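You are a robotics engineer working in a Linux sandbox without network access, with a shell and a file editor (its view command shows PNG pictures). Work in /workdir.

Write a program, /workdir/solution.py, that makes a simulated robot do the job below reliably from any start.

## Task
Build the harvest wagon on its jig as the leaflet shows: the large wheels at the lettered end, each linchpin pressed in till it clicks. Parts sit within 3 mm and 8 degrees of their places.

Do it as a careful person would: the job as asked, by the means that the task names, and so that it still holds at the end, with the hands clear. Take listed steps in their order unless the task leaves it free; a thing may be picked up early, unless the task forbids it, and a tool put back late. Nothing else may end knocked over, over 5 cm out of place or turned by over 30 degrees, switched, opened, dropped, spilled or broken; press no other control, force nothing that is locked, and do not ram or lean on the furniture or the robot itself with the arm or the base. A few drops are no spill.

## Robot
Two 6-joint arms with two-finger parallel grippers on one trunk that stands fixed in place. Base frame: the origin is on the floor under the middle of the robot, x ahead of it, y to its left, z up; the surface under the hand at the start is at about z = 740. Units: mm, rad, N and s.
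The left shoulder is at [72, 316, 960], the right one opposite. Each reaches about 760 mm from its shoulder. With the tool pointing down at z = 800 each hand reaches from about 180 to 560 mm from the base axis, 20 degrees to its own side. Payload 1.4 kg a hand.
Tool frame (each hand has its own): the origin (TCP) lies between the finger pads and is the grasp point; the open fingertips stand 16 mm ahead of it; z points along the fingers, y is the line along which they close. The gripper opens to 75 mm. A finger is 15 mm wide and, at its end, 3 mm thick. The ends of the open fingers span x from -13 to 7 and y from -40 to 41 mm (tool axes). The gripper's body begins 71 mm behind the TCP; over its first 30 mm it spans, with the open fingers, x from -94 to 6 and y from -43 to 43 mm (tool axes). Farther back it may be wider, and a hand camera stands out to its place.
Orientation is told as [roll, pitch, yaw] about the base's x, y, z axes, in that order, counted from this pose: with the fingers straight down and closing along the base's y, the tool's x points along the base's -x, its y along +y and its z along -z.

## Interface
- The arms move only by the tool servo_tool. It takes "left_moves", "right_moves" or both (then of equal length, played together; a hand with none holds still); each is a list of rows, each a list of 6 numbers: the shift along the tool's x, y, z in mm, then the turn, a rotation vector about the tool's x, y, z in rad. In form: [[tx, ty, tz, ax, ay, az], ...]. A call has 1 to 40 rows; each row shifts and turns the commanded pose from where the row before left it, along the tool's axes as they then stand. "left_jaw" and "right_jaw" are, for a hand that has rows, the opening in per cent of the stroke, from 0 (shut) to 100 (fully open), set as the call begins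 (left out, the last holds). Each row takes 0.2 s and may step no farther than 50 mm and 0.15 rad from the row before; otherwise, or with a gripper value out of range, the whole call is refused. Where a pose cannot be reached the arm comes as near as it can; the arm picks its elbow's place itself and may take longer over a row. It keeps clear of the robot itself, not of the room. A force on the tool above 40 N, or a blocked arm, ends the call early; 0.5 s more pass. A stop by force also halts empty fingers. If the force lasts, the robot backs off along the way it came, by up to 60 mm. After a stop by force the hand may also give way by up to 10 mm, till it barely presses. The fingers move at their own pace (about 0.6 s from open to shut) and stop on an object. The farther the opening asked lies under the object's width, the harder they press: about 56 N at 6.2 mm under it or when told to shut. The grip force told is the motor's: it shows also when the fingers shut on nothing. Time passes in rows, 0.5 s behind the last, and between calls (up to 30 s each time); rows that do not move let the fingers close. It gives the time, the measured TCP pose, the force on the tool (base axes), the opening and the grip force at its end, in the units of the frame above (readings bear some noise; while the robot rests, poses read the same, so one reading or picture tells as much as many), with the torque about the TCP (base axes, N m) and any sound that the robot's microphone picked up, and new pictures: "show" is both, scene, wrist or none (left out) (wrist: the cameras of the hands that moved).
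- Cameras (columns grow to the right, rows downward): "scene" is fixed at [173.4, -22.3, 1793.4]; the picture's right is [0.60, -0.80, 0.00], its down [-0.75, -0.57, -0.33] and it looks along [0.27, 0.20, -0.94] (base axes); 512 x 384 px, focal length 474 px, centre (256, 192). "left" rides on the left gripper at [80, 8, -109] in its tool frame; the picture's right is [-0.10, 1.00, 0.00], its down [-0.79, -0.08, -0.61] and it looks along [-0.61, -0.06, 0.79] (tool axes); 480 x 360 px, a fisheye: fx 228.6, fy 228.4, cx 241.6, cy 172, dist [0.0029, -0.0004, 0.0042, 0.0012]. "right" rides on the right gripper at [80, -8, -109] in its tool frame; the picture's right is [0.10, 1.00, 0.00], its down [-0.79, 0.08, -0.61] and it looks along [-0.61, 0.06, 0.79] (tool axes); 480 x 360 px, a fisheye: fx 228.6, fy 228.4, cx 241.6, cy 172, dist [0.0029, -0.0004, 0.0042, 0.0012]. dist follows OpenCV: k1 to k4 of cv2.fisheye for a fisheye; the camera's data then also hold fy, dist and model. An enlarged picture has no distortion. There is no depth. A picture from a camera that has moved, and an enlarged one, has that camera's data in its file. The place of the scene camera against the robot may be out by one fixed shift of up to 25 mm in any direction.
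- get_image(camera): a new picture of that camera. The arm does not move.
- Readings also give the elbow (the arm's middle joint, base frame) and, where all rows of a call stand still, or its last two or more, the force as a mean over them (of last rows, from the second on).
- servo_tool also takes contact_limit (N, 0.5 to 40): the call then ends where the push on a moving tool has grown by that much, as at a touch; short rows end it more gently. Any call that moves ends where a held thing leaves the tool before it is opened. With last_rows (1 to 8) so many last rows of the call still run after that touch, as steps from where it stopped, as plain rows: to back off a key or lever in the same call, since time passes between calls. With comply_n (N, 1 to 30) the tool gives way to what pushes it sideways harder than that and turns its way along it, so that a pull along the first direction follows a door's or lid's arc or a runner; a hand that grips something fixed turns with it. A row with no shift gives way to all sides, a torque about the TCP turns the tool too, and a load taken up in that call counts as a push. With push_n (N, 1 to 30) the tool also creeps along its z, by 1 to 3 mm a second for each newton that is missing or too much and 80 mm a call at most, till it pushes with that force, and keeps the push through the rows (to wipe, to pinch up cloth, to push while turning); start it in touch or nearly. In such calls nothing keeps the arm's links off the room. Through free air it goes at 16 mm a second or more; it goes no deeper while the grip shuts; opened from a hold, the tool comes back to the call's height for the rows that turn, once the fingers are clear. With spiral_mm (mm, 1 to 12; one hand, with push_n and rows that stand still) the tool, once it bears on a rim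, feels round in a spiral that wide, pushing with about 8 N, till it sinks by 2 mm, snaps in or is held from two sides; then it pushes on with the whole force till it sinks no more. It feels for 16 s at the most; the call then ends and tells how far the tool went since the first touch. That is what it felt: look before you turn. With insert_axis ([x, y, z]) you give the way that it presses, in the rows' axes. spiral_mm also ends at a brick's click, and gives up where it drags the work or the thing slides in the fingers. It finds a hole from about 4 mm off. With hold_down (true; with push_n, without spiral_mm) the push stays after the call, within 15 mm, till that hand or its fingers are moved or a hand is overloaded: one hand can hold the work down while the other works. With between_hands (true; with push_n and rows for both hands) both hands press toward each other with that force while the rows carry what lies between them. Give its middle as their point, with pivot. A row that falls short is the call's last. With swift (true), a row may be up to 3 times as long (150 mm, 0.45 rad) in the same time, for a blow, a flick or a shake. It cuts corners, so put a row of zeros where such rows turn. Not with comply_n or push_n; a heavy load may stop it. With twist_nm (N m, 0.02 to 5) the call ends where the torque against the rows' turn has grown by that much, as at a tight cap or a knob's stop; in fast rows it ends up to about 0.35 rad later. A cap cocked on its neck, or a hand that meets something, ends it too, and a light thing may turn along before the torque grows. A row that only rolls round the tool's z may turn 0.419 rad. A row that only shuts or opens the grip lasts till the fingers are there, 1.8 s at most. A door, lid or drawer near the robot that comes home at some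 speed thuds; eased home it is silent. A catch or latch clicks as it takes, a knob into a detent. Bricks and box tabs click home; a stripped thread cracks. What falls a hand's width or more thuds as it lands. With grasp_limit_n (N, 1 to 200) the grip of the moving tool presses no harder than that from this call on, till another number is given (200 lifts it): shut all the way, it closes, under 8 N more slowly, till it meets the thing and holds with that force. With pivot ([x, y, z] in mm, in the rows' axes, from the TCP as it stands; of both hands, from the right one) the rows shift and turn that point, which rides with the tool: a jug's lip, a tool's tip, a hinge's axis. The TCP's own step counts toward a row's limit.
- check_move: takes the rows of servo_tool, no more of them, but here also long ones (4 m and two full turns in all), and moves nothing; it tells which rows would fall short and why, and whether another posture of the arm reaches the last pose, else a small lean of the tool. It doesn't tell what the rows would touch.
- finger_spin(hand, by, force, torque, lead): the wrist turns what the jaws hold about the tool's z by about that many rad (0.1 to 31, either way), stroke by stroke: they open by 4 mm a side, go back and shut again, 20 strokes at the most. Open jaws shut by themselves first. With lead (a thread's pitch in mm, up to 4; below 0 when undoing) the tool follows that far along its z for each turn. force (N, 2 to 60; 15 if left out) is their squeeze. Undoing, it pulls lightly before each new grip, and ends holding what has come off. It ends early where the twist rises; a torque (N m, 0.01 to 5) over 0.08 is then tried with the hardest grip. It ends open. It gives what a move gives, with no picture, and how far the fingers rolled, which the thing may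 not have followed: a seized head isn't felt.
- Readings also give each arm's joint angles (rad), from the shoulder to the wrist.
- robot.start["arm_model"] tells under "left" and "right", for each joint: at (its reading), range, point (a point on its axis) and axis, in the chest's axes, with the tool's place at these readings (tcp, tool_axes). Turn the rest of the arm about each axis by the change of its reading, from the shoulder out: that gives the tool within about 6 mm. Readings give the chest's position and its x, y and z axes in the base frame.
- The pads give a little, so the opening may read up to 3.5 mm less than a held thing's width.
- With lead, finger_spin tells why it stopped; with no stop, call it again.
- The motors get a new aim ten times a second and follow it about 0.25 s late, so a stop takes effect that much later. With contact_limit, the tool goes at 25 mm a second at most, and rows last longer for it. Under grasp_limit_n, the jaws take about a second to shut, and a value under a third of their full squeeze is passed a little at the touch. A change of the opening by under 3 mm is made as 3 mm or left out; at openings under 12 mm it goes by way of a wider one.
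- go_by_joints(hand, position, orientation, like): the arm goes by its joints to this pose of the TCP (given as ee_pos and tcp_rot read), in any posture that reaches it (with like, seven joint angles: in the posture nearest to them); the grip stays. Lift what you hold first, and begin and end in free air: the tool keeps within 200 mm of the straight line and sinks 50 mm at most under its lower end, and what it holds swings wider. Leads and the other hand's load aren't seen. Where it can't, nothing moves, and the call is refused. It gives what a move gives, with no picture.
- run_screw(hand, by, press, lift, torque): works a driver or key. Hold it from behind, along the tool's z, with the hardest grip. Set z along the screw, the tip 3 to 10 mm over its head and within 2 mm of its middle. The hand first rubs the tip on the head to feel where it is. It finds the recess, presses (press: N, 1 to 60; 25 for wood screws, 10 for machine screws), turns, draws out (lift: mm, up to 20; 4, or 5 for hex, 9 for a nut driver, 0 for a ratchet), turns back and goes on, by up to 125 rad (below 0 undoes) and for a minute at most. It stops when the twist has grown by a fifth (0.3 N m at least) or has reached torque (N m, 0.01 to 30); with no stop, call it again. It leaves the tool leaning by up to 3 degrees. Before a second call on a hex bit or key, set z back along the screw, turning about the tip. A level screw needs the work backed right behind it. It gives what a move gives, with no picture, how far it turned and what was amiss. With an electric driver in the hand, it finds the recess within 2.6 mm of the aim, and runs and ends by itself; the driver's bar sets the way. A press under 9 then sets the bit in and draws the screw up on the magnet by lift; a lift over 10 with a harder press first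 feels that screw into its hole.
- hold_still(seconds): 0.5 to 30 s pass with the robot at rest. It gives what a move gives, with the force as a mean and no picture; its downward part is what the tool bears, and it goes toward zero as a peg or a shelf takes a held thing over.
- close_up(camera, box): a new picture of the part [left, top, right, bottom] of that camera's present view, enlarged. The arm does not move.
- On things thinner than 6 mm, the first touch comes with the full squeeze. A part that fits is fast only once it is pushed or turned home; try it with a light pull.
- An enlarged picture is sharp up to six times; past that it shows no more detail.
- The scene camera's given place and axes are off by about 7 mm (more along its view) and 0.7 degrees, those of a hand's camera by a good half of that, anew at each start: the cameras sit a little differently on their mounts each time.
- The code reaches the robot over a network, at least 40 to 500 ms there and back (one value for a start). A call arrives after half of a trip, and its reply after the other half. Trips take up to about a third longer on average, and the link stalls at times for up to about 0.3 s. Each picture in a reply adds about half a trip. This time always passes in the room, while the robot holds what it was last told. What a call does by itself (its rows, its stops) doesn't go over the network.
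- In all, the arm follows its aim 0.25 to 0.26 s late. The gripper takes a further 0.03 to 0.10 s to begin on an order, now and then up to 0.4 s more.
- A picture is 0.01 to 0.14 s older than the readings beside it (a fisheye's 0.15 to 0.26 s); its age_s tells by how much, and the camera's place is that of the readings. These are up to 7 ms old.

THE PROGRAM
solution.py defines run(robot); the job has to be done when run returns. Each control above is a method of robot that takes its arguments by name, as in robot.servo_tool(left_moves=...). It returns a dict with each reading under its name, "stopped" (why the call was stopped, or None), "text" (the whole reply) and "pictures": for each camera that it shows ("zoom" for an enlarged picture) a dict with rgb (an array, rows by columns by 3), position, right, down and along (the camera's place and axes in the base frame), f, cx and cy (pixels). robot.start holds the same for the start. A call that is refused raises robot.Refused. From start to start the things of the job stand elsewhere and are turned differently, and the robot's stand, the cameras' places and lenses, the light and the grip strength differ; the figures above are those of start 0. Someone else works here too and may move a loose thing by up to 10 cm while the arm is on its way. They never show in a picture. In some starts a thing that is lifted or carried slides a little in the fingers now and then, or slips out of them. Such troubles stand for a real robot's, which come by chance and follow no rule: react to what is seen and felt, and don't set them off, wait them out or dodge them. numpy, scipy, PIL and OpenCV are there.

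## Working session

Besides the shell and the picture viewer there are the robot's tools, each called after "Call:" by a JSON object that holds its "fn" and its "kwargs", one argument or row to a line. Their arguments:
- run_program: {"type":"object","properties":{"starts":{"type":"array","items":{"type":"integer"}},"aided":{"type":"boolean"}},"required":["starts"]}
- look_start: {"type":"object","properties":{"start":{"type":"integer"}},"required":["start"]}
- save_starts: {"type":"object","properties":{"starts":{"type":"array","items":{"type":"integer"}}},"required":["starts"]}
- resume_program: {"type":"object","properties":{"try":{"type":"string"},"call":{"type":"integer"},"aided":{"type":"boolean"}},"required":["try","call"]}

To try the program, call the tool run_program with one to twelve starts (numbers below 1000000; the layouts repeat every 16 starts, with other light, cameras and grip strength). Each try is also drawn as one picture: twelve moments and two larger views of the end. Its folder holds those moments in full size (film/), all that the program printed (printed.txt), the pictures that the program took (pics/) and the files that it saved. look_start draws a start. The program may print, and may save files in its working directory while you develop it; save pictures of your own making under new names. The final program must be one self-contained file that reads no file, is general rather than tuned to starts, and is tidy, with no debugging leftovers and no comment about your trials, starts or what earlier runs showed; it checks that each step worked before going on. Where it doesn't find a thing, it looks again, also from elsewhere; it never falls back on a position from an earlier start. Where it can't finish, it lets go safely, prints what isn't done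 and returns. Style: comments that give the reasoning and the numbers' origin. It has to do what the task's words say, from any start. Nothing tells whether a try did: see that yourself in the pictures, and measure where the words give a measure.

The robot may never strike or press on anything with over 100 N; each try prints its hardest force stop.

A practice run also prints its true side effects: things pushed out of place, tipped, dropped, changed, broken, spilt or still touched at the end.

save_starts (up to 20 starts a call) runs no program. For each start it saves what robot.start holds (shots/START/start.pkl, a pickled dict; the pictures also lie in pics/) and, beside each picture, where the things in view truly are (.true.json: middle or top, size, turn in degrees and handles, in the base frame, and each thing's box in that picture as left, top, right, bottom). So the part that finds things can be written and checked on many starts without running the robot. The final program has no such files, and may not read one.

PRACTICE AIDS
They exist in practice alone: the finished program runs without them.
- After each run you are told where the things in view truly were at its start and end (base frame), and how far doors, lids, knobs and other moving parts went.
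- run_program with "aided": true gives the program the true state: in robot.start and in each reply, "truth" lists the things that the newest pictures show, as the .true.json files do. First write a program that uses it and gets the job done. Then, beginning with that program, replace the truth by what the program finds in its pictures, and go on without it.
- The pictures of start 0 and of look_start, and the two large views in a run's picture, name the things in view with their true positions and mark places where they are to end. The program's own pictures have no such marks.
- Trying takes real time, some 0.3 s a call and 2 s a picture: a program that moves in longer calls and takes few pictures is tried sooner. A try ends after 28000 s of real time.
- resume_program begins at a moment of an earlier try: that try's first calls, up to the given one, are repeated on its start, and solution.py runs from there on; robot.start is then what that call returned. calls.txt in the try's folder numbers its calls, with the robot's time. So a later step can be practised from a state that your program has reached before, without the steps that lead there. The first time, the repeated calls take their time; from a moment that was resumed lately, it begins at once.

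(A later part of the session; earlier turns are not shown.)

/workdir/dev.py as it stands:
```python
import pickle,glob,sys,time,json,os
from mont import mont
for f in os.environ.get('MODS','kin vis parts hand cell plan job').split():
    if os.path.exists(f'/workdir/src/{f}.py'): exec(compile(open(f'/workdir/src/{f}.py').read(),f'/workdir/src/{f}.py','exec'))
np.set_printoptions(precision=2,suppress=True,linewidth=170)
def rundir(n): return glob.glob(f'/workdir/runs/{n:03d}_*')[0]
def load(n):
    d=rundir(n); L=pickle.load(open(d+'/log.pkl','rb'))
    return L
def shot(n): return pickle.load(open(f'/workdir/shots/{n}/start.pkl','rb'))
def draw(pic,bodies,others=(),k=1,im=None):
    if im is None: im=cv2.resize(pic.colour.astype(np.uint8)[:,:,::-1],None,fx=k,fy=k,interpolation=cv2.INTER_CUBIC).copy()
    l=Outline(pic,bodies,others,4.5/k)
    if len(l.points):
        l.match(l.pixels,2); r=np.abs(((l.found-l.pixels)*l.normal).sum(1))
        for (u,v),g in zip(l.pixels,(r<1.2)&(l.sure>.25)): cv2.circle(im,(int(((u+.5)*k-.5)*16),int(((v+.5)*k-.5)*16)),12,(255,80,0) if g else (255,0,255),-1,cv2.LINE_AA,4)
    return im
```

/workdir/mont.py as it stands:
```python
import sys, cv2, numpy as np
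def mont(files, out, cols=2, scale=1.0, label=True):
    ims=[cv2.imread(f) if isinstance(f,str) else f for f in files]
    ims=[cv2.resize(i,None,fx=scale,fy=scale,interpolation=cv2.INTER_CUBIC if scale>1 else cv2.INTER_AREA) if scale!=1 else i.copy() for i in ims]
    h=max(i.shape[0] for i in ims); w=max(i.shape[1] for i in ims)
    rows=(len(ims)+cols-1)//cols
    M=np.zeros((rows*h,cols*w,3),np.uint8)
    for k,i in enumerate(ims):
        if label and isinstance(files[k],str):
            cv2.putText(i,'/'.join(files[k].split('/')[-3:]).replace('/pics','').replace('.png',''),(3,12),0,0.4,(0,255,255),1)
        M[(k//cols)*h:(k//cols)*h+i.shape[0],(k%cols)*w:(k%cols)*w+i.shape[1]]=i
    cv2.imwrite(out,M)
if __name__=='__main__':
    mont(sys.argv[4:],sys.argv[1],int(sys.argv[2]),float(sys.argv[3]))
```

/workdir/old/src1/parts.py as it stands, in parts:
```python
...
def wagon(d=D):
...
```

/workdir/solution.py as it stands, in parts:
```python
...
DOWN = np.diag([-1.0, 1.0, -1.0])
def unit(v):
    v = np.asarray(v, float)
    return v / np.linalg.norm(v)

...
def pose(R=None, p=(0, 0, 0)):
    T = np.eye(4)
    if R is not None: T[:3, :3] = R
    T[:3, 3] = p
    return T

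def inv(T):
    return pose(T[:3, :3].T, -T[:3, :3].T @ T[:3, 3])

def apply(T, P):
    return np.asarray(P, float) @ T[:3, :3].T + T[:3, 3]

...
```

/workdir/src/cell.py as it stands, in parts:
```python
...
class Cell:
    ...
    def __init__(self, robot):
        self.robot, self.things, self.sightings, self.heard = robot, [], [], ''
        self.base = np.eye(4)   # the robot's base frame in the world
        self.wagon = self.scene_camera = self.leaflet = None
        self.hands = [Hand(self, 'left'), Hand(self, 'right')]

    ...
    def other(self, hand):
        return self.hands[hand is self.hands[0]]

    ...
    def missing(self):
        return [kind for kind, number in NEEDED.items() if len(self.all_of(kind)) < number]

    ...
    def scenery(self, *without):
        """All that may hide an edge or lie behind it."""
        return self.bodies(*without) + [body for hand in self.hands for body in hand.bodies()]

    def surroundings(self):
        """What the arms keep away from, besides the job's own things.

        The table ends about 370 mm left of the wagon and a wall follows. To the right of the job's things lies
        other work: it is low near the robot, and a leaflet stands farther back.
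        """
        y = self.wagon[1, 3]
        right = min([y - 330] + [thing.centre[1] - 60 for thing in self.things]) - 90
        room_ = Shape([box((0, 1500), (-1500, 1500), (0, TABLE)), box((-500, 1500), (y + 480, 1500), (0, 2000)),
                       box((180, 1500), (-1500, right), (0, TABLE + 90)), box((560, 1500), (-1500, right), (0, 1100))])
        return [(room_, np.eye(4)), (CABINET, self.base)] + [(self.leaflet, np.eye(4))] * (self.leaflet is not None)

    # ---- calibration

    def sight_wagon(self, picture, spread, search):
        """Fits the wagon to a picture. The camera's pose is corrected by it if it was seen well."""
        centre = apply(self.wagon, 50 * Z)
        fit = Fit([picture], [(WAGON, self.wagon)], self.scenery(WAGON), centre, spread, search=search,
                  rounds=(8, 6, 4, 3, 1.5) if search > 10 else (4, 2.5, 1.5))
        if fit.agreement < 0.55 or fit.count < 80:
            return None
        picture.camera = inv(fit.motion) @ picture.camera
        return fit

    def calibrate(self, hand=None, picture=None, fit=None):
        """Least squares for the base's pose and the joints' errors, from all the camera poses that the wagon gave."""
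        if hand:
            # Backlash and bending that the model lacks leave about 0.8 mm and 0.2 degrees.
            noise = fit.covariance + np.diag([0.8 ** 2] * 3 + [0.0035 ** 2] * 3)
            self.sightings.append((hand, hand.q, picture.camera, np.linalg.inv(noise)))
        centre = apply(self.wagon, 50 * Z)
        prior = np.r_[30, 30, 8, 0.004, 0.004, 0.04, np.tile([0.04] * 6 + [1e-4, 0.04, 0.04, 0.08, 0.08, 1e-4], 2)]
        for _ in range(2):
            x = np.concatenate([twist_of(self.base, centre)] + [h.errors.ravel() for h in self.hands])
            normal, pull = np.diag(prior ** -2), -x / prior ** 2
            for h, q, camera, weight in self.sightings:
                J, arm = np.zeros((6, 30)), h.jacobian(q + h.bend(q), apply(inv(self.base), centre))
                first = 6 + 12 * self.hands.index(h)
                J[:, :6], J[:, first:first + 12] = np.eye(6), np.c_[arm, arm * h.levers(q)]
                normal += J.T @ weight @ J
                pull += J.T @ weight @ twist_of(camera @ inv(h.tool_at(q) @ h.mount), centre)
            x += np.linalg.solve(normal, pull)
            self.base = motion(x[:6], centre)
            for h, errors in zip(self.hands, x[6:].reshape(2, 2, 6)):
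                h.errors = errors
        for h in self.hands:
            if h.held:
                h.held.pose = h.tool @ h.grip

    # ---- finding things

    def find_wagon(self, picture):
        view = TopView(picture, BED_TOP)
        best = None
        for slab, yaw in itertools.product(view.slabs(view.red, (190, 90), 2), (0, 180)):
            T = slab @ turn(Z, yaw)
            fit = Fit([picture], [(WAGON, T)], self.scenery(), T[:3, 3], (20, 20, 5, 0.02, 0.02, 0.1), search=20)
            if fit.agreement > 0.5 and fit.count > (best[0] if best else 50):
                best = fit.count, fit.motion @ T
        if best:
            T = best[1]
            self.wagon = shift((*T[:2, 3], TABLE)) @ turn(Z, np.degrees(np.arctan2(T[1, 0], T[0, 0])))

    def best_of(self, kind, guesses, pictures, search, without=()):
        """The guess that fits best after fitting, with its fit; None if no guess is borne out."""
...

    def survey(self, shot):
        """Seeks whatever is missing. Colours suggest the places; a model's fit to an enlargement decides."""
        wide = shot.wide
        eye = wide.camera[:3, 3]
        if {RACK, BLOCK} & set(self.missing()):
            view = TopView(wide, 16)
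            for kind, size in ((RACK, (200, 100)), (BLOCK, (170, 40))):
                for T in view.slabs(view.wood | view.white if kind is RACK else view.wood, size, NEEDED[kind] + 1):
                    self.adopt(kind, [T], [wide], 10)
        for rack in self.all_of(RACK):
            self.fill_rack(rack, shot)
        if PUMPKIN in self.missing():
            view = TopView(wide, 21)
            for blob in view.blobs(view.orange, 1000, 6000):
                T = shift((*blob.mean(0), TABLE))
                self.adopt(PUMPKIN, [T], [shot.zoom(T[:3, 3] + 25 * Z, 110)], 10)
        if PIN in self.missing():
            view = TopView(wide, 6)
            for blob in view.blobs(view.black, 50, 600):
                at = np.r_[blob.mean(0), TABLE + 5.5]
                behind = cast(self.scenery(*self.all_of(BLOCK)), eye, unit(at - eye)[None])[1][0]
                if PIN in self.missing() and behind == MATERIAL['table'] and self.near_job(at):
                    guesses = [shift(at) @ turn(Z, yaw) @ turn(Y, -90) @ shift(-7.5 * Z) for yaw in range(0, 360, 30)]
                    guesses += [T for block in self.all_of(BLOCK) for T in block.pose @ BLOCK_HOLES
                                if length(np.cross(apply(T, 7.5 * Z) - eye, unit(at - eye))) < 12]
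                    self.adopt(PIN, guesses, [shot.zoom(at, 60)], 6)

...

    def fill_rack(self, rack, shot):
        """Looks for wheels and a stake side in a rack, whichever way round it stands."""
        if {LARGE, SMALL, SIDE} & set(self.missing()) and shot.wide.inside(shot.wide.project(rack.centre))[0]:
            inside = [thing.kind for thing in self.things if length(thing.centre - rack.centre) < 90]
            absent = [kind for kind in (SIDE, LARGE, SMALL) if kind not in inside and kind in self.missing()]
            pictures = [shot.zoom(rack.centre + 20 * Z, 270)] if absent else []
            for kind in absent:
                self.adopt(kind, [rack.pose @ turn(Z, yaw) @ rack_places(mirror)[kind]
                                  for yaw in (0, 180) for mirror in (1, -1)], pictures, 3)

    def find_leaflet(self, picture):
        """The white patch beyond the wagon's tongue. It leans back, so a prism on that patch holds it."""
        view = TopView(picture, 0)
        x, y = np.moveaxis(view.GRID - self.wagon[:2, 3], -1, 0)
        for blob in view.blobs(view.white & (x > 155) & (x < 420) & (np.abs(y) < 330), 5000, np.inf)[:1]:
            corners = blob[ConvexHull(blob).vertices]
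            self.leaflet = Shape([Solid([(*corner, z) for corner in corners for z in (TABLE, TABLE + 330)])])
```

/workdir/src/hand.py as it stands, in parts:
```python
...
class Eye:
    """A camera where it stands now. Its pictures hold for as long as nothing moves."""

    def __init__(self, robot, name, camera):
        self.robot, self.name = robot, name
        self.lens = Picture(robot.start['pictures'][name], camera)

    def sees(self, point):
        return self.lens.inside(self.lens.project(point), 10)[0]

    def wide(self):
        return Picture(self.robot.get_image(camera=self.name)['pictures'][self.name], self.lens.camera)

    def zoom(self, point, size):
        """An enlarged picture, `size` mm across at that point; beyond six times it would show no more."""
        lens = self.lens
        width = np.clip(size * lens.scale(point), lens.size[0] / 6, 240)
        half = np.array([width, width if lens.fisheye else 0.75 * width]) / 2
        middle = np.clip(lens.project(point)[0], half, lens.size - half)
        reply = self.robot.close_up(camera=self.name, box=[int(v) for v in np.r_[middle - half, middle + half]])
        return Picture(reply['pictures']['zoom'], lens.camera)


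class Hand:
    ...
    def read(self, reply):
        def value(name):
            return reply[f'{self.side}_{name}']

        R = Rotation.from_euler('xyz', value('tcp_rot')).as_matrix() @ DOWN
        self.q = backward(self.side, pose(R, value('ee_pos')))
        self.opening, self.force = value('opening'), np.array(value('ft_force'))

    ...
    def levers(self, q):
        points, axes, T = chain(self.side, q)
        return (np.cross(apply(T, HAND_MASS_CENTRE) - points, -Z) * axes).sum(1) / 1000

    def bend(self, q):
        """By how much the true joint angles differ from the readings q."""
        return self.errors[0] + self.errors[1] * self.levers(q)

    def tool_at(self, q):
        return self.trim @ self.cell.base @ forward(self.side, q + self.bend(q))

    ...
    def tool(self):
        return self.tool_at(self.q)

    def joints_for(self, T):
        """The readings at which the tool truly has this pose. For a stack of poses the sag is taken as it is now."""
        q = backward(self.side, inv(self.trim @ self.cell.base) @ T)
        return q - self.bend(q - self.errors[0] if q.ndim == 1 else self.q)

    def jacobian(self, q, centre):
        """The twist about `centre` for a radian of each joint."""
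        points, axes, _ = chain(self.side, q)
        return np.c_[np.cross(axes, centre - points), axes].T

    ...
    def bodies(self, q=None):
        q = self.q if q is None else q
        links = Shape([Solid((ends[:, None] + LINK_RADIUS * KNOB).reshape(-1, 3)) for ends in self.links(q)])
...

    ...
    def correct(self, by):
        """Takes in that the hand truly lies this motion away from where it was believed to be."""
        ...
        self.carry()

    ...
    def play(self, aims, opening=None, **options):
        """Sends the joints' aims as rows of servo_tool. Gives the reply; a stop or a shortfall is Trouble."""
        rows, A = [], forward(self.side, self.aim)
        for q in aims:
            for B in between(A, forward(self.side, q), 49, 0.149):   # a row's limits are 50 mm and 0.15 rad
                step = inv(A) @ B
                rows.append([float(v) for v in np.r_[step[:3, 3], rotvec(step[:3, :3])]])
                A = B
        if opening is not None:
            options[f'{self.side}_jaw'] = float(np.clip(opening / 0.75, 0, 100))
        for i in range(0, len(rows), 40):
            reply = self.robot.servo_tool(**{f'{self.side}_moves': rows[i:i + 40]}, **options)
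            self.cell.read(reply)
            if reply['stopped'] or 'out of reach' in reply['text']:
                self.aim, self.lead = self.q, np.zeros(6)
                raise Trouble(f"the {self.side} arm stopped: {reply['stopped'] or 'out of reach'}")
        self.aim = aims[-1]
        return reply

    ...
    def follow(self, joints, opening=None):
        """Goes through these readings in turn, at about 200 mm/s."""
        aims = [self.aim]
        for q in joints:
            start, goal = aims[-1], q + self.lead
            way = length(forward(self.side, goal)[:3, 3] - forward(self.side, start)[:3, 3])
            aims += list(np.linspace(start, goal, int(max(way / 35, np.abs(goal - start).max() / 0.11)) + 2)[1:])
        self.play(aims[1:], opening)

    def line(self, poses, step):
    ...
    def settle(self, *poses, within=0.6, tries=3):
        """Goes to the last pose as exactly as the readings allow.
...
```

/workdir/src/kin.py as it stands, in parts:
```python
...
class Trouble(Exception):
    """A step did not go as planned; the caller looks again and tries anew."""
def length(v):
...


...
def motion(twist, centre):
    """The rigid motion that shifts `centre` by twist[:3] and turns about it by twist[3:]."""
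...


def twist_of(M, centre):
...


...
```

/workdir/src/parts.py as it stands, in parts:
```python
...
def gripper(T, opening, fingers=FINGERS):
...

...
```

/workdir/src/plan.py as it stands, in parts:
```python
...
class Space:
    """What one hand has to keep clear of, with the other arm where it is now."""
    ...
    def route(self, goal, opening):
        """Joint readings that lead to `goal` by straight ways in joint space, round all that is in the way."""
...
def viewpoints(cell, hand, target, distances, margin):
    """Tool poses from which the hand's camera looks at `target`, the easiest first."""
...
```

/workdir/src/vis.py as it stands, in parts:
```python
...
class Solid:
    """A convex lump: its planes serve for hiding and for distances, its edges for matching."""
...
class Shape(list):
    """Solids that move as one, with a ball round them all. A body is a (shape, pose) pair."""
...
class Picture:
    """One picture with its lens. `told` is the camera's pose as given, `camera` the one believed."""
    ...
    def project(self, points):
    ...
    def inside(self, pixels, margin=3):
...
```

```bash
cd /workdir; python3 - <<'E'
s=open('src/cell.py').read()
a=s.index('    # ---- calibration'); b=s.index('    # ---- finding things')
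s=s[:a]+'''    # ---- calibration

    def sight_wagon(self, pictures, spread, search):
        """Fits the wagon to pictures of one camera and corrects that camera's pose in them. None if it isn't seen."""
        centre = apply(self.wagon, 50 * Z)
        fit = Fit(pictures, [(WAGON, self.wagon)], self.scenery(WAGON), centre, spread, search=search,
                  rounds=(8, 6, 4, 3, 1.5) if search > 10 else (4, 2.5, 1.5))
        if fit.agreement < 0.55 or fit.count < 80:
            return None
        for picture in pictures:
            picture.camera = inv(fit.motion) @ picture.camera
        return fit

    def sight_fingertips(self, hand):
        """Corrects the camera's place on the hand by the open fingertips. Tells whether they were seen."""
        centre = apply(hand.tool, PINCH * Z)
        tips = gripper(hand.tool, hand.opening, TIPS)[:2]
        fit = Fit([hand.eye().zoom(centre, 110)], tips, self.bodies(), centre, (4, 4, 4, 0.007, 0.007, 0.007),
                  hand.tool[:3, :3], search=8, rounds=(8, 5, 3, 2))
        if fit.agreement > 0.7:
            hand.mount = inv(fit.motion @ hand.tool) @ hand.tool @ hand.mount
        return fit.agreement > 0.7

    def calibrate(self):
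        """Least squares for the base's pose and the joints' errors, from all the camera poses that the wagon gave."""
        centre = apply(self.wagon, 50 * Z)
        prior = np.r_[30, 30, 8, 0.004, 0.004, 0.04, np.tile([0.04] * 6 + [1e-4, 0.04, 0.04, 0.08, 0.08, 1e-4], 2)]
        # Backlash and bending that the model lacks leave about 0.8 mm and 0.2 degrees.
        slack = np.diag([0.8 ** 2] * 3 + [0.0035 ** 2] * 3)
        for _ in range(3):
            x = np.concatenate([twist_of(self.base, centre)] + [hand.errors.ravel() for hand in self.hands])
            normal, pull = np.diag(prior ** -2), -x / prior ** 2
            for hand, q, camera, covariance in self.sightings:
                J, arm = np.zeros((6, 30)), hand.jacobian(q + hand.bend(q), apply(inv(self.base), centre))
                first = 6 + 12 * self.hands.index(hand)
                J[:, :6], J[:, first:first + 12] = np.eye(6), np.c_[arm, arm * hand.levers(q)]
                weighted = J.T @ np.linalg.inv(covariance + slack)
                normal += weighted @ J
                pull += weighted @ twist_of(camera @ inv(hand.tool_at(q) @ hand.mount), centre)
            x += np.linalg.solve(normal, pull)
            self.base = motion(x[:6], centre)
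            for hand, errors in zip(self.hands, x[6:].reshape(2, 2, 6)):
                hand.errors = errors

'''+s[b:]
s=s.replace('''    def survey(self, shot):
        """Seeks whatever is missing. Colours suggest the places; a model's fit to an enlargement decides."""
        wide = shot.wide
        eye = wide.camera[:3, 3]
''','''    def survey(self, eye, wide):
        """Seeks whatever is missing. Colours suggest the places; a model's fit to an enlargement decides."""
        origin = wide.camera[:3, 3]
''')
s=s.replace("self.fill_rack(rack, shot)","self.fill_rack(rack, eye)").replace("shot.zoom","eye.zoom").replace("def fill_rack(self, rack, shot)","def fill_rack(self, rack, eye)")
s=s.replace("shot.wide.inside(shot.wide.project(rack.centre))[0]","eye.sees(rack.centre)")
s=s.replace("), eye, unit(at - eye)[None])","), origin, unit(at - origin)[None])").replace("apply(T, 7.5 * Z) - eye, unit(at - eye)","apply(T, 7.5 * Z) - origin, unit(at - origin)")
s=s.replace('''        return self.bodies(*without) + [body for hand in self.hands for body in hand.bodies()]
''','''        return self.bodies(*without) + [body for hand in self.hands for body in hand.bodies()] + self.leaflet
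''')
s=s.replace("self.wagon = self.scene_camera = self.leaflet = None","self.wagon, self.leaflet = None, []\n        self.scene_camera = Picture(robot.start['pictures']['scene']).told")
s=s.replace(" + [(self.leaflet, np.eye(4))] * (self.leaflet is not None)"," + self.leaflet")
s=s.replace("self.leaflet = Shape([Solid([(*corner, z) for corner in corners for z in (TABLE, TABLE + 330)])])","prism = Solid([(*corner, z) for corner in corners for z in (TABLE, TABLE + 330)])\n            self.leaflet = [(Shape([prism]), np.eye(4))]")
s=s.replace("self.robot, self.things, self.sightings, self.heard = robot, [], [], ''","self.robot, self.things, self.sightings = robot, [], []")
open('src/cell.py','w').write(s)
s=open('src/hand.py').read()
s=s.replace('''int(max(way / 35, np.abs(goal - start).max() / 0.11)) + 2)[1:])
''','''int(max(way / 35, np.abs(goal - start).max() / 0.11)) + 2)[1:])
            aims.append(goal)   # a still row, so that the corner isn't cut
''')
open('src/hand.py','w').write(s)
E
cat > src/job.py <<'E'


# ----------------------------------------------------------------------------------------------------- the job

class Job(Cell):

    # ---- getting about

    def travel(self, hand, T, opening=None):
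        hand.correct(inv(hand.trim))
        hand.follow(Space(self, hand).route(hand.joints_for(T), max(hand.opening, opening or 0)), opening)

    def park(self, hand):
        """Takes the hand out to its own side, away from the other's work and from the scene camera's view."""
        y = self.wagon[1, 3]
        T = pose(DOWN, (250, np.clip(y + 370, 300, 520) if hand.side == 'left' else min(y - 420, -300), 1010))
        if length(hand.tool[:3, 3] - T[:3, 3]) > 30:
            self.travel(hand, T)

    def scene_eye(self):
        return Eye(self.robot, 'scene', self.scene_camera)

    # ---- getting ready

    def prepare(self):
        wide = Picture(self.robot.start['pictures']['scene'])
        self.find_wagon(wide)
        if self.wagon is None:
            raise Trouble('the wagon was not found')
        self.sight_wagon([wide], (10, 10, 15, 0.01, 0.01, 0.01), 3)
        self.scene_camera = wide.camera
        self.find_leaflet(wide)
        for hand in self.hands:
            self.park(self.other(hand))
            self.measure(hand)
        self.park(hand)
        self.find_leaflet(self.scene_eye().wide())
        self.search()

    def measure(self, hand):
        """Looks at the wagon from postures as unlike as may be. The joints' readings are some degrees off."""
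        centre = apply(self.wagon, 50 * Z)
        choice = list(itertools.islice(viewpoints(self, hand, centre, (320, 400, 480), 70), 150))
        joints = hand.joints_for(np.array(choice))
        distance, tips_seen, seen = -np.arange(len(choice)) + 1e3, False, 0
        for _ in range(8):
            i = distance.argmax()
            distance = np.minimum(distance, np.linalg.norm((joints - joints[i]) * (2, 2, 2, 1, 1, 0.5), axis=1))
            self.travel(hand, choice[i], 75)
            hand.settle(choice[i], tries=1)
            eye = hand.eye()
            wide = eye.wide()
            fit = self.sight_wagon([wide], (20, 20, 20, 0.05, 0.05, 0.05), 15 if seen > 1 else 60)
            if fit:
                zoom = Eye(self.robot, hand.side, wide.camera).zoom(centre, 280)
                fit = self.sight_wagon([wide, zoom], (10, 10, 10, 0.03, 0.03, 0.03), 0)
            if fit:
                self.sightings.append((hand, hand.q, wide.camera, fit.covariance))
                self.calibrate()
                tips_seen, seen = tips_seen or self.sight_fingertips(hand), seen + 1
                if tips_seen and seen >= 4:
                    return self.calibrate()
        raise Trouble(f'the {hand.side} arm could not be calibrated')

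    def search(self):
        eye = self.scene_eye()
        self.survey(eye, eye.wide())
E
cat > devtail.py <<'E'


# ================================================================= development only
import pickle, time, traceback, os, sys
np.set_printoptions(precision=2, suppress=True, linewidth=170)
DEV = dict(n=0, log=[], fits=0, t0=time.time(), clock=0, quiet=False)
def say(*a):
    print(f"[{DEV['n']} {DEV['clock']:.0f}s]", *a)
class Rec:
    def __init__(s, robot):
        s.r = robot; s.start = robot.start; s.Refused = robot.Refused
    def __getattr__(s, n):
        f = getattr(s.r, n)
        def g(**k):
            DEV['n'] += 1
            try:
                o = f(**k)
            except s.Refused as e:
                DEV['log'].append((n, k, str(e))); raise
            small = dict(o); small['pictures'] = {c: {a: b for a, b in p.items() if a != 'rgb'} for c, p in o.get('pictures', {}).items()}
            DEV['log'].append((n, k, small)); DEV['clock'] = o.get('clock', DEV['clock'])
            odd = [l for l in o.get('text', '').split('\n') if not l.startswith(('clock', 'left_', 'right_', 'chest', 'left joints', 'right joints'))]
            if n == 'servo_tool' and (odd or o.get('stopped')): say('TEXT', odd, o.get('stopped'))
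            for c, p in o.get('pictures', {}).items(): p['call'] = DEV['n']
            return o
        return g
_pinit = Picture.__init__
def _pi(self, data, camera=None):
    _pinit(self, data, camera); self.call = data.get('call', 0)
Picture.__init__ = _pi
_finit = Fit.__init__
def _name(shape):
    for k, v in globals().items():
        if v is shape or (isinstance(v, Kind) and v.shape is shape): return k
    return 'TIPS'
def _fi(self, pictures, bodies, others, centre, *a, **k):
    _finit(self, pictures, bodies, others, centre, *a, **k)
    tw = twist_of(self.motion, centre); who = sys._getframe(1).f_code.co_name
    sd = np.sqrt(np.diag(self.covariance))
    if who not in ('best_of', 'find_wagon', 'review') or DEV.get('all'):
        say(f'  fit {_name(bodies[0][0])} {who} pics {[p.call for p in pictures]} agree {self.agreement:.2f} n {self.count}/{self.expected} move', tw[:3], np.degrees(tw[3:]), 'sd', sd[:3])
    for line in getattr(self, 'lines', []):
        if hasattr(line, 'home'):
            DEV.setdefault('marks', []).append((line.picture.call, _name(bodies[0][0]), who, self.agreement,
                line.picture.project(apply(self.motion, line.home)).astype(np.float32), line.found.astype(np.float32), line.normal.astype(np.float16), line.sure.astype(np.float16)))
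Fit.__init__ = _fi
def dump(job):
    return dict(wagon=job.wagon, base=job.base, scene=job.scene_camera, leaflet=[b[0][0].corners for b in job.leaflet],
        things=[(t.kind.name, t.pose, t.mounted) for t in job.things], call=DEV['n'],
        hands=[dict(errors=h.errors, mount=h.mount, trim=h.trim, q=h.q, aim=h.aim, lead=h.lead, opening=h.opening, grip=h.grip,
                    held=job.things.index(h.held) if h.held else None) for h in job.hands])
def snap(job, tag):
    DEV.setdefault('snaps', []).append((tag, dump(job)))
def dev_run(robot, main):
    job = Job(Rec(robot))
    try:
        main(job)
    except Exception:
        print(traceback.format_exc())
    snap(job, 'end')
    say('real', round(time.time() - DEV['t0']), 'cpu', round(time.process_time()), 'pictures', sum(len(l[2]['pictures']) for l in DEV['log'] if isinstance(l[2], dict)))
    pickle.dump({k: DEV.get(k) for k in ('log', 'marks', 'snaps')}, open('log.pkl', 'wb'))
E
cat > build.py <<'E'
import sys,os
src=''.join(open(f'/workdir/src/{f}.py').read() for f in 'kin vis parts hand cell plan job'.split())
if len(sys.argv)>1:
    src+=open('/workdir/devtail.py').read()+open(sys.argv[1]).read()
compile(src,'solution.py','exec')
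open('/workdir/solution.py','w').write(src); print(src.count('\n'),'lines')
E
cat > e_prep.py <<'E'
def main(job):
    job.prepare()
    c=apply(job.wagon,50*Z)
    for h,q,cam,cov in job.sightings:
        t=twist_of(cam@inv(h.tool_at(q)@h.mount),c); say('res',h.side,q,t[:3],np.degrees(t[3:]))
    for h in job.hands: say(h.side,np.degrees(h.errors),h.mount[:3,3])
    say('base',twist_of(job.base,c))
    for t in job.things: say(t.kind.name,apply(inv(job.base),t.centre))
    say('missing',[k.name for k in job.missing()])
def run(robot): dev_run(robot,main)
E
python3 build.py e_prep.py
```

```text
1237 lines
```

Call:
{"fn": "run_program", "kwargs": {
  "starts": [0,6]
}}

```text
start 0: the program ran to its end; ended at 3 s after 1 calls; force stops 0; side effects: none; picture: runs/009_start0/film.png
truly, at the start (base frame, mm): large wheel middle [469.0, 406.0, 775.0], turned 160.0 degrees; small wheel middle [572.0, 368.0, 769.0], turned -20.0 degrees; stake side middle [544.0, 442.0, 769.0], turned -110.0 degrees; large wheel middle [410.0, 33.0, 775.0], turned 178.0 degrees; small wheel middle [520.0, 30.0, 769.0], turned -2.0 degrees; stake side middle [466.0, -28.0, 769.0], turned -92.0 degrees; wagon pumpkin middle [507.0, -170.0, 766.0], turned -131.0 degrees; linchpin middle [299.0, 202.0, 757.0], turned -98.0 degrees; linchpin middle [436.0, 300.0, 745.0], turned -118.0 degrees; linchpin middle [351.0, 225.0, 745.0], turned -82.0 degrees; linchpin middle [321.0, 61.0, 745.0], turned 103.0 degrees; brown kit box inner wall middle [430.0, -318.0, 741.0], turned to 0.0 degrees (shut 90.0, open 0.0); brown kit box wall top middle [430.0, -345.0, 741.0], turned to -0.0 degrees (shut 90.0, open 0.0); brown kit box front wall middle [430.0, -373.0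, 741.0], turned to -0.0 degrees (shut 90.0, open 0.0); brown kit box right front ear middle [319.0, -371.0, 741.0], turned to -0.0 degrees (shut 90.0, open 0.0); brown kit box left front ear middle [541.0, -371.0, 741.0], turned to -0.0 degrees (shut 90.0, open 0.0)
truly, at the end (base frame, mm): large wheel middle [469.0, 406.0, 775.0], turned 160.0 degrees; small wheel middle [572.0, 368.0, 769.0], turned -20.0 degrees; stake side middle [544.0, 442.0, 769.0], turned -110.0 degrees; large wheel middle [410.0, 33.0, 775.0], turned 178.0 degrees; small wheel middle [520.0, 30.0, 769.0], turned -2.0 degrees; stake side middle [466.0, -28.0, 769.0], turned -92.0 degrees; wagon pumpkin middle [507.0, -170.0, 766.0], turned -131.0 degrees; linchpin middle [299.0, 202.0, 757.0], turned -98.0 degrees; linchpin middle [436.0, 300.0, 745.0], turned -118.0 degrees; linchpin middle [351.0, 225.0, 745.0], turned -82.0 degrees; linchpin middle [321.0, 61.0, 745.0], turned 103.0 degrees; brown kit box right front ear middle [319.0, -371.0, 741.0], turned to -0.0 degrees (shut 90.0, open 0.0); brown kit box inner wall middle [430.0, -318.0, 741.0], turned to 0.0 degrees (shut 90.0, open 0.0); brown kit box wall top middle [430.0, -345.0, 741.0], turned to -0.0 degrees (shut 90.0, open 0.0); brown kit box front wall middle [430.0, -373.0, 741.0], turned to -0.0 degrees (shut 90.0, open 0.0); brown kit box right side middle [319.0, -478.0, 741.0], turned to 0.0 degrees (shut 90.0, open 0.0)
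truly, parts that move: brown kit box inner wall turns from 90 (shut) to 0 (open) degrees: 0 at the start, 0 to 0 on the way, 0 at the end; brown kit box wall top turns from 90 (shut) to 0 (open) degrees: -0 at the start, -0 to -0 on the way, -0 at the end; brown kit box front wall turns from 90 (shut) to 0 (open) degrees: -0 at the start, -0 to -0 on the way, -0 at the end; brown kit box right front ear turns from 90 (shut) to 0 (open) degrees: -0 at the start, -0 to -0 on the way, -0 at the end; brown kit box left front ear turns from 90 (shut) to 0 (open) degrees: -0 at the start, -0 to -0 on the way, -0 at the end; brown kit box right side turns from 90 (shut) to 0 (open) degrees: 0 at the start, 0 to 0 on the way, 0 at the end
[0 0s]   fit WAGON sight_wagon pics [0] agree 0.90 n 116/137 move [-0.6  -0.27  1.83] [-0.02 -0.02  0.  ] sd [2.43 1.38 6.69]
Traceback (most recent call last):
  File "solution.py", line 1222, in dev_run
    main(job)
    ~~~~^^^^^
  File "solution.py", line 1229, in main
    job.prepare()
    ~~~~~~~~~~~^^
  File "solution.py", line 1133, in prepare
    self.measure(hand)
    ~~~~~~~~~~~~^^^^^^
  File "solution.py", line 1142, in measure
    joints = hand.joints_for(np.array(choice))
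  File "solution.py", line 652, in joints_for
    q = backward(self.side, inv(self.trim @ self.cell.base) @ T)
                            ~~~~~~~~~~~~~~~~~~~~~~~~~~~~~~~~^~~
ValueError: matmul: Input operand 1 has a mismatch in its core dimension 0, with gufunc signature (n?,k),(k,m?)->(n?,m?) (size 0 is different from 4)

[1 3s] real 3 cpu 2 pictures 0

start 6: the program ran to its end; ended at 3 s after 1 calls; force stops 0; side effects: none; picture: runs/009_start6/film.png
truly, at the start (base frame, mm): large wheel middle [331.0, 103.0, 775.0], turned -174.0 degrees; small wheel middle [441.0, 114.0, 769.0], turned 6.0 degrees; stake side middle [383.0, 169.0, 769.0], turned -84.0 degrees; large wheel middle [324.0, -194.0, 775.0], turned -178.0 degrees; small wheel middle [434.0, -190.0, 769.0], turned 2.0 degrees; stake side middle [384.0, -252.0, 769.0], turned -88.0 degrees; wagon pumpkin middle [591.0, -276.0, 766.0], turned -6.0 degrees; linchpin middle [230.0, 120.0, 745.0], turned 28.0 degrees; linchpin middle [231.0, 79.0, 745.0], turned 137.0 degrees; linchpin middle [216.0, -92.0, 745.0], turned 137.0 degrees; linchpin middle [246.0, -161.0, 745.0], turned 35.0 degrees; linchpin block middle [270.0, -30.0, 748.0], turned -90.0 degrees; wagon bed middle [457.0, -30.0, 805.0], turned -90.0 degrees; wheel rack middle [383.0, -222.0, 748.0], turned -88.0 degrees; wheel rack middle [386.0, 139.0, 748.0], turned -84.0 degrees
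truly, at the end (base frame, mm): large wheel middle [331.0, 103.0, 775.0], turned -174.0 degrees; small wheel middle [441.0, 114.0, 769.0], turned 6.0 degrees; stake side middle [383.0, 169.0, 769.0], turned -84.0 degrees; large wheel middle [324.0, -194.0, 775.0], turned -178.0 degrees; small wheel middle [434.0, -190.0, 769.0], turned 2.0 degrees; stake side middle [384.0, -252.0, 769.0], turned -88.0 degrees; wagon pumpkin middle [591.0, -276.0, 766.0], turned -6.0 degrees; linchpin middle [230.0, 120.0, 745.0], turned 28.0 degrees; linchpin middle [231.0, 79.0, 745.0], turned 137.0 degrees; linchpin middle [216.0, -92.0, 745.0], turned 137.0 degrees; linchpin middle [246.0, -161.0, 745.0], turned 35.0 degrees; linchpin block middle [270.0, -30.0, 748.0], turned -90.0 degrees; wagon bed middle [457.0, -30.0, 805.0], turned -90.0 degrees; brown kit box right front ear middle [269.0, -571.0, 741.0], turned to -0.0 degrees (shut 90.0, open 0.0); wheel rack middle [386.0, 139.0, 748.0], turned -84.0 degrees; brown kit box inner wall middle [380.0, -518.0, 741.0], turned to 0.0 degrees (shut 90.0, open 0.0)
truly, parts that move: brown kit box right front ear turns from 90 (shut) to 0 (open) degrees: -0 at the start, -0 to -0 on the way, -0 at the end; brown kit box inner wall turns from 90 (shut) to 0 (open) degrees: 0 at the start, 0 to 0 on the way, 0 at the end
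[0 0s]   fit WAGON sight_wagon pics [0] agree 0.72 n 77/111 move [-0.68 -1.45  2.41] [ 0.02  0.01 -0.07] sd [2.91 7.01 6.38]
Traceback (most recent call last):
  File "solution.py", line 1222, in dev_run
    main(job)
    ~~~~^^^^^
  File "solution.py", line 1229, in main
    job.prepare()
    ~~~~~~~~~~~^^
  File "solution.py", line 1133, in prepare
    self.measure(hand)
    ~~~~~~~~~~~~^^^^^^
  File "solution.py", line 1142, in measure
    joints = hand.joints_for(np.array(choice))
  File "solution.py", line 652, in joints_for
    q = backward(self.side, inv(self.trim @ self.cell.base) @ T)
                            ~~~~~~~~~~~~~~~~~~~~~~~~~~~~~~~~^~~
ValueError: matmul: Input operand 1 has a mismatch in its core dimension 0, with gufunc signature (n?,k),(k,m?)->(n?,m?) (size 0 is different from 4)

[1 3s] real 3 cpu 2 pictures 0
```

```bash
cd /workdir; sed -i 's/(320, 400, 480), 70), 150/(340, 410, 480), 29), 150/' src/job.py
python3 - <<'E'
s=open('devtail.py').read()
s=s.replace('''    print(f"[{DEV['n']} {DEV['clock']:.0f}s]", *a)''','''    print(f"[{DEV['n']} {DEV['clock']:.0f}s]", *a, file=DEVF, flush=True)''')
s=s.replace("def say(","DEVF = open('dev.txt', 'w') if __name__ != 'dev' else sys.stdout\ndef say(")
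s=s.replace("        print(traceback.format_exc())","        say(traceback.format_exc()); print('CRASH', traceback.format_exc().split('\\n')[-2])")
open('devtail.py','w').write(s)
E
cat > t2.py <<'E'
from dev import *
class R:
    def __init__(s,n): s.start=shot(n)
for n in (0,6,14,11):
    t=time.time(); c=Job(R(n)); p=Picture(c.robot.start['pictures']['scene']); c.find_wagon(p); c.find_leaflet(p)
    for h in c.hands:
        t=time.time(); v=list(itertools.islice(viewpoints(c,h,apply(c.wagon,50*Z),(340,410,480),29),150)); print(n,h.side,len(v),time.time()-t,np.array(v)[:,:3,3].min(0) if v else 0)
        t=time.time(); r=Space(c,h).route(h.joints_for(v[-1]),75); print(len(r),time.time()-t)
E
python3 t2.py
```

```text
0 left 150 0.24610114097595215 [264.98  72.7  934.7 ]
1 0.08387017250061035
0 right 145 0.386371374130249 [ 267.29 -116.29  928.54]
2 0.10499811172485352
6 left 150 0.44679856300354004 [189.14  -6.68 928.17]
1 0.06934642791748047
6 right 135 0.4744234085083008 [ 210.87 -262.96  928.91]
1 0.1087045669555664
14 left 150 0.22249484062194824 [292.86  75.96 927.3 ]
1 0.07478070259094238
14 right 79 0.13624978065490723 [358.1  -42.37 935.92]
2 0.1687791347503662
11 left 150 0.23521661758422852 [305.97  74.38 929.29]
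1 0.09940934181213379
11 right 107 0.27893853187561035 [306.37 -80.11 928.99]
3 0.23748350143432617
```

```bash
cd /workdir; python3 build.py e_prep.py
```

```text
1238 lines
```

Call:
{"fn": "run_program", "kwargs": {
  "starts": [0,6]
}}

```text
start 0: the program ran to its end; ended at 59 s after 25 calls; force stops 0; side effects: none; picture: runs/010_start0/film.png
truly, at the start (base frame, mm): large wheel middle [469.0, 406.0, 775.0], turned 160.0 degrees; small wheel middle [572.0, 368.0, 769.0], turned -20.0 degrees; stake side middle [544.0, 442.0, 769.0], turned -110.0 degrees; large wheel middle [410.0, 33.0, 775.0], turned 178.0 degrees; small wheel middle [520.0, 30.0, 769.0], turned -2.0 degrees; stake side middle [466.0, -28.0, 769.0], turned -92.0 degrees; wagon pumpkin middle [507.0, -170.0, 766.0], turned -131.0 degrees; linchpin middle [299.0, 202.0, 757.0], turned -98.0 degrees; linchpin middle [436.0, 300.0, 745.0], turned -118.0 degrees; linchpin middle [351.0, 225.0, 745.0], turned -82.0 degrees; linchpin middle [321.0, 61.0, 745.0], turned 103.0 degrees; brown kit box inner wall middle [430.0, -318.0, 741.0], turned to 0.0 degrees (shut 90.0, open 0.0); brown kit box wall top middle [430.0, -345.0, 741.0], turned to -0.0 degrees (shut 90.0, open 0.0); brown kit box front wall middle [430.0, -373.0, 741.0], turned to -0.0 degrees (shut 90.0, open 0.0); brown kit box right front ear middle [319.0, -371.0, 741.0], turned to -0.0 degrees (shut 90.0, open 0.0); brown kit box left front ear middle [541.0, -371.0, 741.0], turned to -0.0 degrees (shut 90.0, open 0.0)
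truly, at the end (base frame, mm): large wheel middle [469.0, 406.0, 775.0], turned 160.0 degrees; small wheel middle [572.0, 368.0, 769.0], turned -20.0 degrees; stake side middle [544.0, 442.0, 769.0], turned -110.0 degrees; large wheel middle [410.0, 33.0, 775.0], turned 178.0 degrees; small wheel middle [520.0, 30.0, 769.0], turned -2.0 degrees; stake side middle [466.0, -28.0, 769.0], turned -92.0 degrees; wagon pumpkin middle [507.0, -170.0, 766.0], turned -131.0 degrees; linchpin middle [299.0, 202.0, 757.0], turned -98.0 degrees; linchpin middle [436.0, 300.0, 745.0], turned -118.0 degrees; linchpin middle [351.0, 225.0, 745.0], turned -82.0 degrees; linchpin middle [321.0, 61.0, 745.0], turned 103.0 degrees; wagon bed middle [508.0, 170.0, 805.0], turned -90.0 degrees; wheel rack middle [467.0, 1.0, 748.0], turned -92.0 degrees; linchpin block middle [296.0, 180.0, 748.0], turned -98.0 degrees; wagon leaflet middle [787.0, 84.0, 873.0], turned -101.0 degrees; wheel rack middle [533.0, 414.0, 748.0], turned -110.0 degrees
truly, parts that move: brown kit box inner wall turns from 90 (shut) to 0 (open) degrees: 0 at the start, 0 to 0 on the way, 0 at the end; brown kit box wall top turns from 90 (shut) to 0 (open) degrees: -0 at the start, -0 to -0 on the way, -0 at the end; brown kit box front wall turns from 90 (shut) to 0 (open) degrees: -0 at the start, -0 to -0 on the way, -0 at the end; brown kit box right front ear turns from 90 (shut) to 0 (open) degrees: -0 at the start, -0 to -0 on the way, -0 at the end; brown kit box left front ear turns from 90 (shut) to 0 (open) degrees: -0 at the start, -0 to -0 on the way, -0 at the end; brown kit box right side turns from 90 (shut) to 0 (open) degrees: 0 at the start, 0 to 0 on the way, 0 at the end
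CRASH <run_path>.Trouble: the right arm cannot reach that far

start 6: the program ran to its end; ended at 82 s after 47 calls; force stops 0; side effects: none; picture: runs/010_start6/film.png
truly, at the start (base frame, mm): large wheel middle [331.0, 103.0, 775.0], turned -174.0 degrees; small wheel middle [441.0, 114.0, 769.0], turned 6.0 degrees; stake side middle [383.0, 169.0, 769.0], turned -84.0 degrees; large wheel middle [324.0, -194.0, 775.0], turned -178.0 degrees; small wheel middle [434.0, -190.0, 769.0], turned 2.0 degrees; stake side middle [384.0, -252.0, 769.0], turned -88.0 degrees; wagon pumpkin middle [591.0, -276.0, 766.0], turned -6.0 degrees; linchpin middle [230.0, 120.0, 745.0], turned 28.0 degrees; linchpin middle [231.0, 79.0, 745.0], turned 137.0 degrees; linchpin middle [216.0, -92.0, 745.0], turned 137.0 degrees; linchpin middle [246.0, -161.0, 745.0], turned 35.0 degrees; linchpin block middle [270.0, -30.0, 748.0], turned -90.0 degrees; wagon bed middle [457.0, -30.0, 805.0], turned -90.0 degrees; wheel rack middle [383.0, -222.0, 748.0], turned -88.0 degrees; wheel rack middle [386.0, 139.0, 748.0], turned -84.0 degrees
truly, at the end (base frame, mm): large wheel middle [331.0, 103.0, 775.0], turned -174.0 degrees; small wheel middle [441.0, 114.0, 769.0], turned 6.0 degrees; stake side middle [383.0, 169.0, 769.0], turned -84.0 degrees; large wheel middle [324.0, -194.0, 775.0], turned -178.0 degrees; small wheel middle [434.0, -190.0, 769.0], turned 2.0 degrees; stake side middle [384.0, -252.0, 769.0], turned -88.0 degrees; wagon pumpkin middle [591.0, -276.0, 766.0], turned -6.0 degrees; linchpin middle [230.0, 120.0, 745.0], turned 28.0 degrees; linchpin middle [231.0, 79.0, 745.0], turned 137.0 degrees; linchpin middle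 [216.0, -92.0, 745.0], turned 137.0 degrees; linchpin middle [246.0, -161.0, 745.0], turned 35.0 degrees; brown kit box right front ear middle [269.0, -571.0, 741.0], turned to -0.0 degrees (shut 90.0, open 0.0); brown kit box inner wall middle [380.0, -518.0, 741.0], turned to 0.0 degrees (shut 90.0, open 0.0); brown kit box wall top middle [380.0, -545.0, 741.0], turned to -0.0 degrees (shut 90.0, open 0.0); brown kit box front wall middle [380.0, -573.0, 741.0], turned to -0.0 degrees (shut 90.0, open 0.0); brown kit box right side middle [269.0, -678.0, 741.0], turned to 0.0 degrees (shut 90.0, open 0.0)
truly, parts that move: brown kit box right front ear turns from 90 (shut) to 0 (open) degrees: -0 at the start, -0 to -0 on the way, -0 at the end; brown kit box inner wall turns from 90 (shut) to 0 (open) degrees: 0 at the start, 0 to 0 on the way, 0 at the end; brown kit box wall top turns from 90 (shut) to 0 (open) degrees: -0 at the start, -0 to -0 on the way, -0 at the end; brown kit box front wall turns from 90 (shut) to 0 (open) degrees: -0 at the start, -0 to -0 on the way, -0 at the end; brown kit box right side turns from 90 (shut) to 0 (open) degrees: 0 at the start, 0 to 0 on the way, 0 at the end
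```

```bash
cd /workdir; cat runs/010_start0/dev.txt; tail -32 runs/010_start6/dev.txt
```

```text
[0 0s]   fit WAGON sight_wagon pics [0] agree 0.90 n 116/137 move [-0.6  -0.27  1.83] [-0.02 -0.02  0.  ] sd [2.43 1.38 6.69]
[4 11s]   fit WAGON sight_wagon pics [4] agree 0.93 n 185/209 move [-8.28 -8.59  3.48] [ 1.24 -1.93 -1.07] sd [0.43 0.82 1.09]
[5 11s]   fit WAGON sight_wagon pics [4, 5] agree 0.90 n 577/727 move [-0.03  0.47  0.83] [-0.09 -0.49  0.16] sd [0.14 0.26 0.35]
[6 11s]   fit TIPS sight_fingertips pics [6] agree 0.94 n 44/47 move [-5.29 -4.67 -0.68] [-0.01  0.2   0.15] sd [0.2  0.44 0.53]
[9 18s]   fit WAGON sight_wagon pics [9] agree 0.77 n 81/103 move [ 2.85 -3.3  -3.18] [-0.49  0.6   0.25] sd [3.28 1.38 2.53]
[10 18s]   fit WAGON sight_wagon pics [9, 10] agree 0.88 n 382/466 move [-2.9   1.18  2.86] [-0.68  0.1  -0.41] sd [0.58 0.23 0.45]
[13 30s]   fit WAGON sight_wagon pics [13] agree 0.90 n 174/206 move [1.66 0.09 1.04] [-0.58 -0.76 -0.1 ] sd [0.91 0.46 1.42]
[14 30s]   fit WAGON sight_wagon pics [13, 14] agree 0.93 n 553/632 move [-0.59  0.04  0.51] [ 0.13 -0.24  0.07] sd [0.27 0.15 0.43]
[17 36s]   fit WAGON sight_wagon pics [17] agree 0.89 n 103/116 move [ 6.03 -2.98  1.23] [-1.29 -0.55 -0.44] sd [2.46 1.62 2.33]
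[18 36s]   fit WAGON sight_wagon pics [17, 18] agree 0.91 n 417/523 move [-1.26 -0.15  1.05] [ 0.35 -0.14 -0.13] sd [0.5  0.33 0.47]
[22 52s]   fit WAGON sight_wagon pics [22] agree 0.83 n 160/207 move [15.63 -8.99 -3.83] [-2.65 -0.49  1.54] sd [0.52 1.2  1.05]
[23 52s]   fit WAGON sight_wagon pics [22, 23] agree 0.91 n 535/690 move [-0.62 -1.18  1.16] [-0.21  0.22  0.25] sd [0.19 0.37 0.32]
[24 52s]   fit TIPS sight_fingertips pics [24] agree 0.94 n 47/50 move [-0.6  -2.46  1.46] [-0.01 -0.04  0.02] sd [0.19 0.47 0.39]
[25 58s] Traceback (most recent call last):
  File "solution.py", line 1223, in dev_run
    main(job)
    ~~~~^^^^^
  File "solution.py", line 1230, in main
    job.prepare()
    ~~~~~~~~~~~^^
  File "solution.py", line 1133, in prepare
    self.measure(hand)
    ~~~~~~~~~~~~^^^^^^
  File "solution.py", line 1148, in measure
    hand.settle(choice[i], tries=1)
    ~~~~~~~~~~~^^^^^^^^^^^^^^^^^^^^
  File "solution.py", line 746, in settle
    aims = self.line(poses, 10)
  File "solution.py", line 733, in line
    raise Trouble(f'the {self.side} arm cannot reach that far')
<run_path>.Trouble: the right arm cannot reach that far

[25 58s] real 34 cpu 4 pictures 12
[14 27s]   fit WAGON sight_wagon pics [13, 14] agree 0.89 n 562/735 move [-0.26  0.71  1.07] [-0.24 -0.2   0.04] sd [0.11 0.2  0.34]
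[17 33s]   fit WAGON sight_wagon pics [17] agree 0.92 n 118/128 move [ 1.22 -0.13  1.65] [-0.01  0.07 -0.23] sd [2.32 0.9  2.57]
[18 33s]   fit WAGON sight_wagon pics [17, 18] agree 0.92 n 464/534 move [-0.38  0.52 -0.08] [-0.2   0.19 -0.05] sd [0.46 0.17 0.52]
[22 47s]   fit WAGON sight_wagon pics [22] agree 0.94 n 186/214 move [-17.81  23.58   6.94] [ 3.23 -0.51 -0.4 ] sd [0.36 0.82 1.11]
[23 47s]   fit WAGON sight_wagon pics [22, 23] agree 0.90 n 576/741 move [-0.08 -0.59  0.8 ] [ 0.64 -0.58 -0.2 ] sd [0.11 0.21 0.33]
[24 47s]   fit TIPS sight_fingertips pics [24] agree 0.51 n 24/47 move [-4.95  0.87 -1.95] [-0.01 -0.    0.01] sd [0.41 0.55 0.91]
[27 57s]   fit WAGON sight_wagon pics [27] agree 0.89 n 103/115 move [12.28 -4.51  5.75] [ 0.33 -0.5  -0.19] sd [2.93 1.18 3.63]
[28 57s]   fit WAGON sight_wagon pics [27, 28] agree 0.91 n 545/629 move [-0.73 -0.25  1.03] [-0.35  0.14 -0.23] sd [0.43 0.19 0.53]
[29 57s]   fit TIPS sight_fingertips pics [29] agree 0.77 n 36/47 move [ 4.94 -1.07  1.83] [ 0.03  0.   -0.02] sd [0.61 0.31 0.55]
[32 63s]   fit WAGON sight_wagon pics [32] agree 0.96 n 207/225 move [9.35 0.38 8.31] [ 2.17 -0.87 -0.13] sd [0.36 0.42 1.08]
[33 63s]   fit WAGON sight_wagon pics [32, 33] agree 0.92 n 576/667 move [ 0.23 -0.02  0.36] [-0.06 -0.44 -0.15] sd [0.11 0.13 0.34]
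[36 73s]   fit WAGON sight_wagon pics [36] agree 0.78 n 146/210 move [-0.76  3.74 -0.27] [0.38 0.28 0.39] sd [0.75 1.47 1.29]
[37 73s]   fit WAGON sight_wagon pics [36, 37] agree 0.87 n 500/688 move [-0.64 -1.27  0.98] [-0.22  0.03  0.14] sd [0.27 0.44 0.43]
[47 79s] res left [ 0.78  0.24  1.57  0.96  1.57 -1.31] [0.92 0.35 0.16] [-0.08 -0.21  0.07]
[47 79s] res left [ 0.58 -0.44  2.31  0.58  1.43  1.67] [-0.76  0.15  0.4 ] [ 0.07 -0.01 -0.06]
[47 79s] res left [0.12 0.54 1.57 0.99 0.82 1.55] [-0.02 -0.26  0.22] [ 0.13  0.17 -0.13]
[47 79s] res left [1.11 0.31 1.33 1.28 2.04 1.74] [-0.25 -0.21 -0.69] [ 0.17 -0.19  0.2 ]
[47 79s] res right [ 0.63  0.11  1.72  0.94  1.52 -1.44] [ 0.22 -0.06  0.46] [ 0.13 -0.02 -0.04]
[47 79s] res right [ 0.39 -0.8   2.25  0.94  1.28  1.57] [-1.19  1.43  0.51] [-0.02 -0.02  0.23]
[47 79s] res right [0.16 0.36 1.55 1.1  1.04 1.63] [-0.01  0.27 -0.57] [-0.36  0.07  0.04]
[47 79s] res right [ 0.61 -0.49  2.56  0.28  1.43 -1.41] [ 0.98 -1.57 -0.3 ] [-0.09 -0.26 -0.42]
[47 79s] left [[ 1.68  0.76 -1.04 -1.58 -1.19 -1.03]
 [ 0.   -0.02 -0.19  1.78 -1.02  0.  ]] [  82.01    7.86 -107.44]
[47 79s] right [[-1.94 -0.29  0.04  3.01  2.16 -1.04]
 [ 0.    1.56 -0.27  3.34 -2.63 -0.  ]] [  83.25  -11.94 -110.02]
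[47 79s] base [ 5.94 11.85  0.58  0.   -0.01  0.06]
[47 79s] pin block [265.38 -37.75 748.3 ]
[47 79s] linchpin [ 233.16 -170.41  746.11]
[47 79s] linchpin [234.17 113.16 746.03]
[47 79s] linchpin [232.33  72.22 746.11]
[47 79s] missing ['rack', 'large wheel', 'small wheel', 'stake side', 'pumpkin', 'linchpin']
[47 79s] real 53 cpu 6 pictures 28
```

```bash
cd /workdir; cat > ov.py <<'E'
"""ov.py RUN START cols scale calls... : pictures with the fits' marks"""
import sys,glob,pickle,cv2,numpy as np
from mont import mont
d=glob.glob(f'runs/{int(sys.argv[1]):03d}_start{sys.argv[2]}')[0]; D=pickle.load(open(d+'/log.pkl','rb'))
cols,k=int(sys.argv[3]),float(sys.argv[4]); ims=[]
for a in sys.argv[5:]:
    plain=a.endswith('p'); a=a.rstrip('p')
    for n in range(int(a.split('-')[0]),int(a.split('-')[-1])+1):
        for f in sorted(glob.glob(f'{d}/pics/{n:03d}_*.png')):
            im=cv2.resize(cv2.imread(f),None,fx=k,fy=k,interpolation=cv2.INTER_CUBIC if k>=1 else cv2.INTER_AREA)
            for call,name,who,ag,P,F,N,S in ([] if plain else D['marks'] or []):
                if call==n and (who!='best_of' or ag>.55):
                    r=np.abs(((F-P)*N).sum(1))
                    for (u,v),g in zip(P,(r<1.2)&(S>.25)): cv2.circle(im,(int(((u+.5)*k-.5)*16),int(((v+.5)*k-.5)*16)),12,(255,120,0) if g else (255,0,255),-1,cv2.LINE_AA,4)
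            cv2.putText(im,f.split('/')[-1][:-4],(3,14),0,0.5,(0,255,255),1); ims.append(im)
mont(ims,'v/a.png',cols,1); print(len(ims))
E
python3 ov.py 10 6 3 1 6 24 29 39-47; ls runs/010_start6/pics | grep png | tail -12
```

```text
6
041_zoom.png
045_right.png
046_zoom.png
049_scene.png
050_scene.png
051_zoom.png
052_zoom.png
053_zoom.png
054_zoom.png
055_zoom.png
056_zoom.png
057_zoom.png
```

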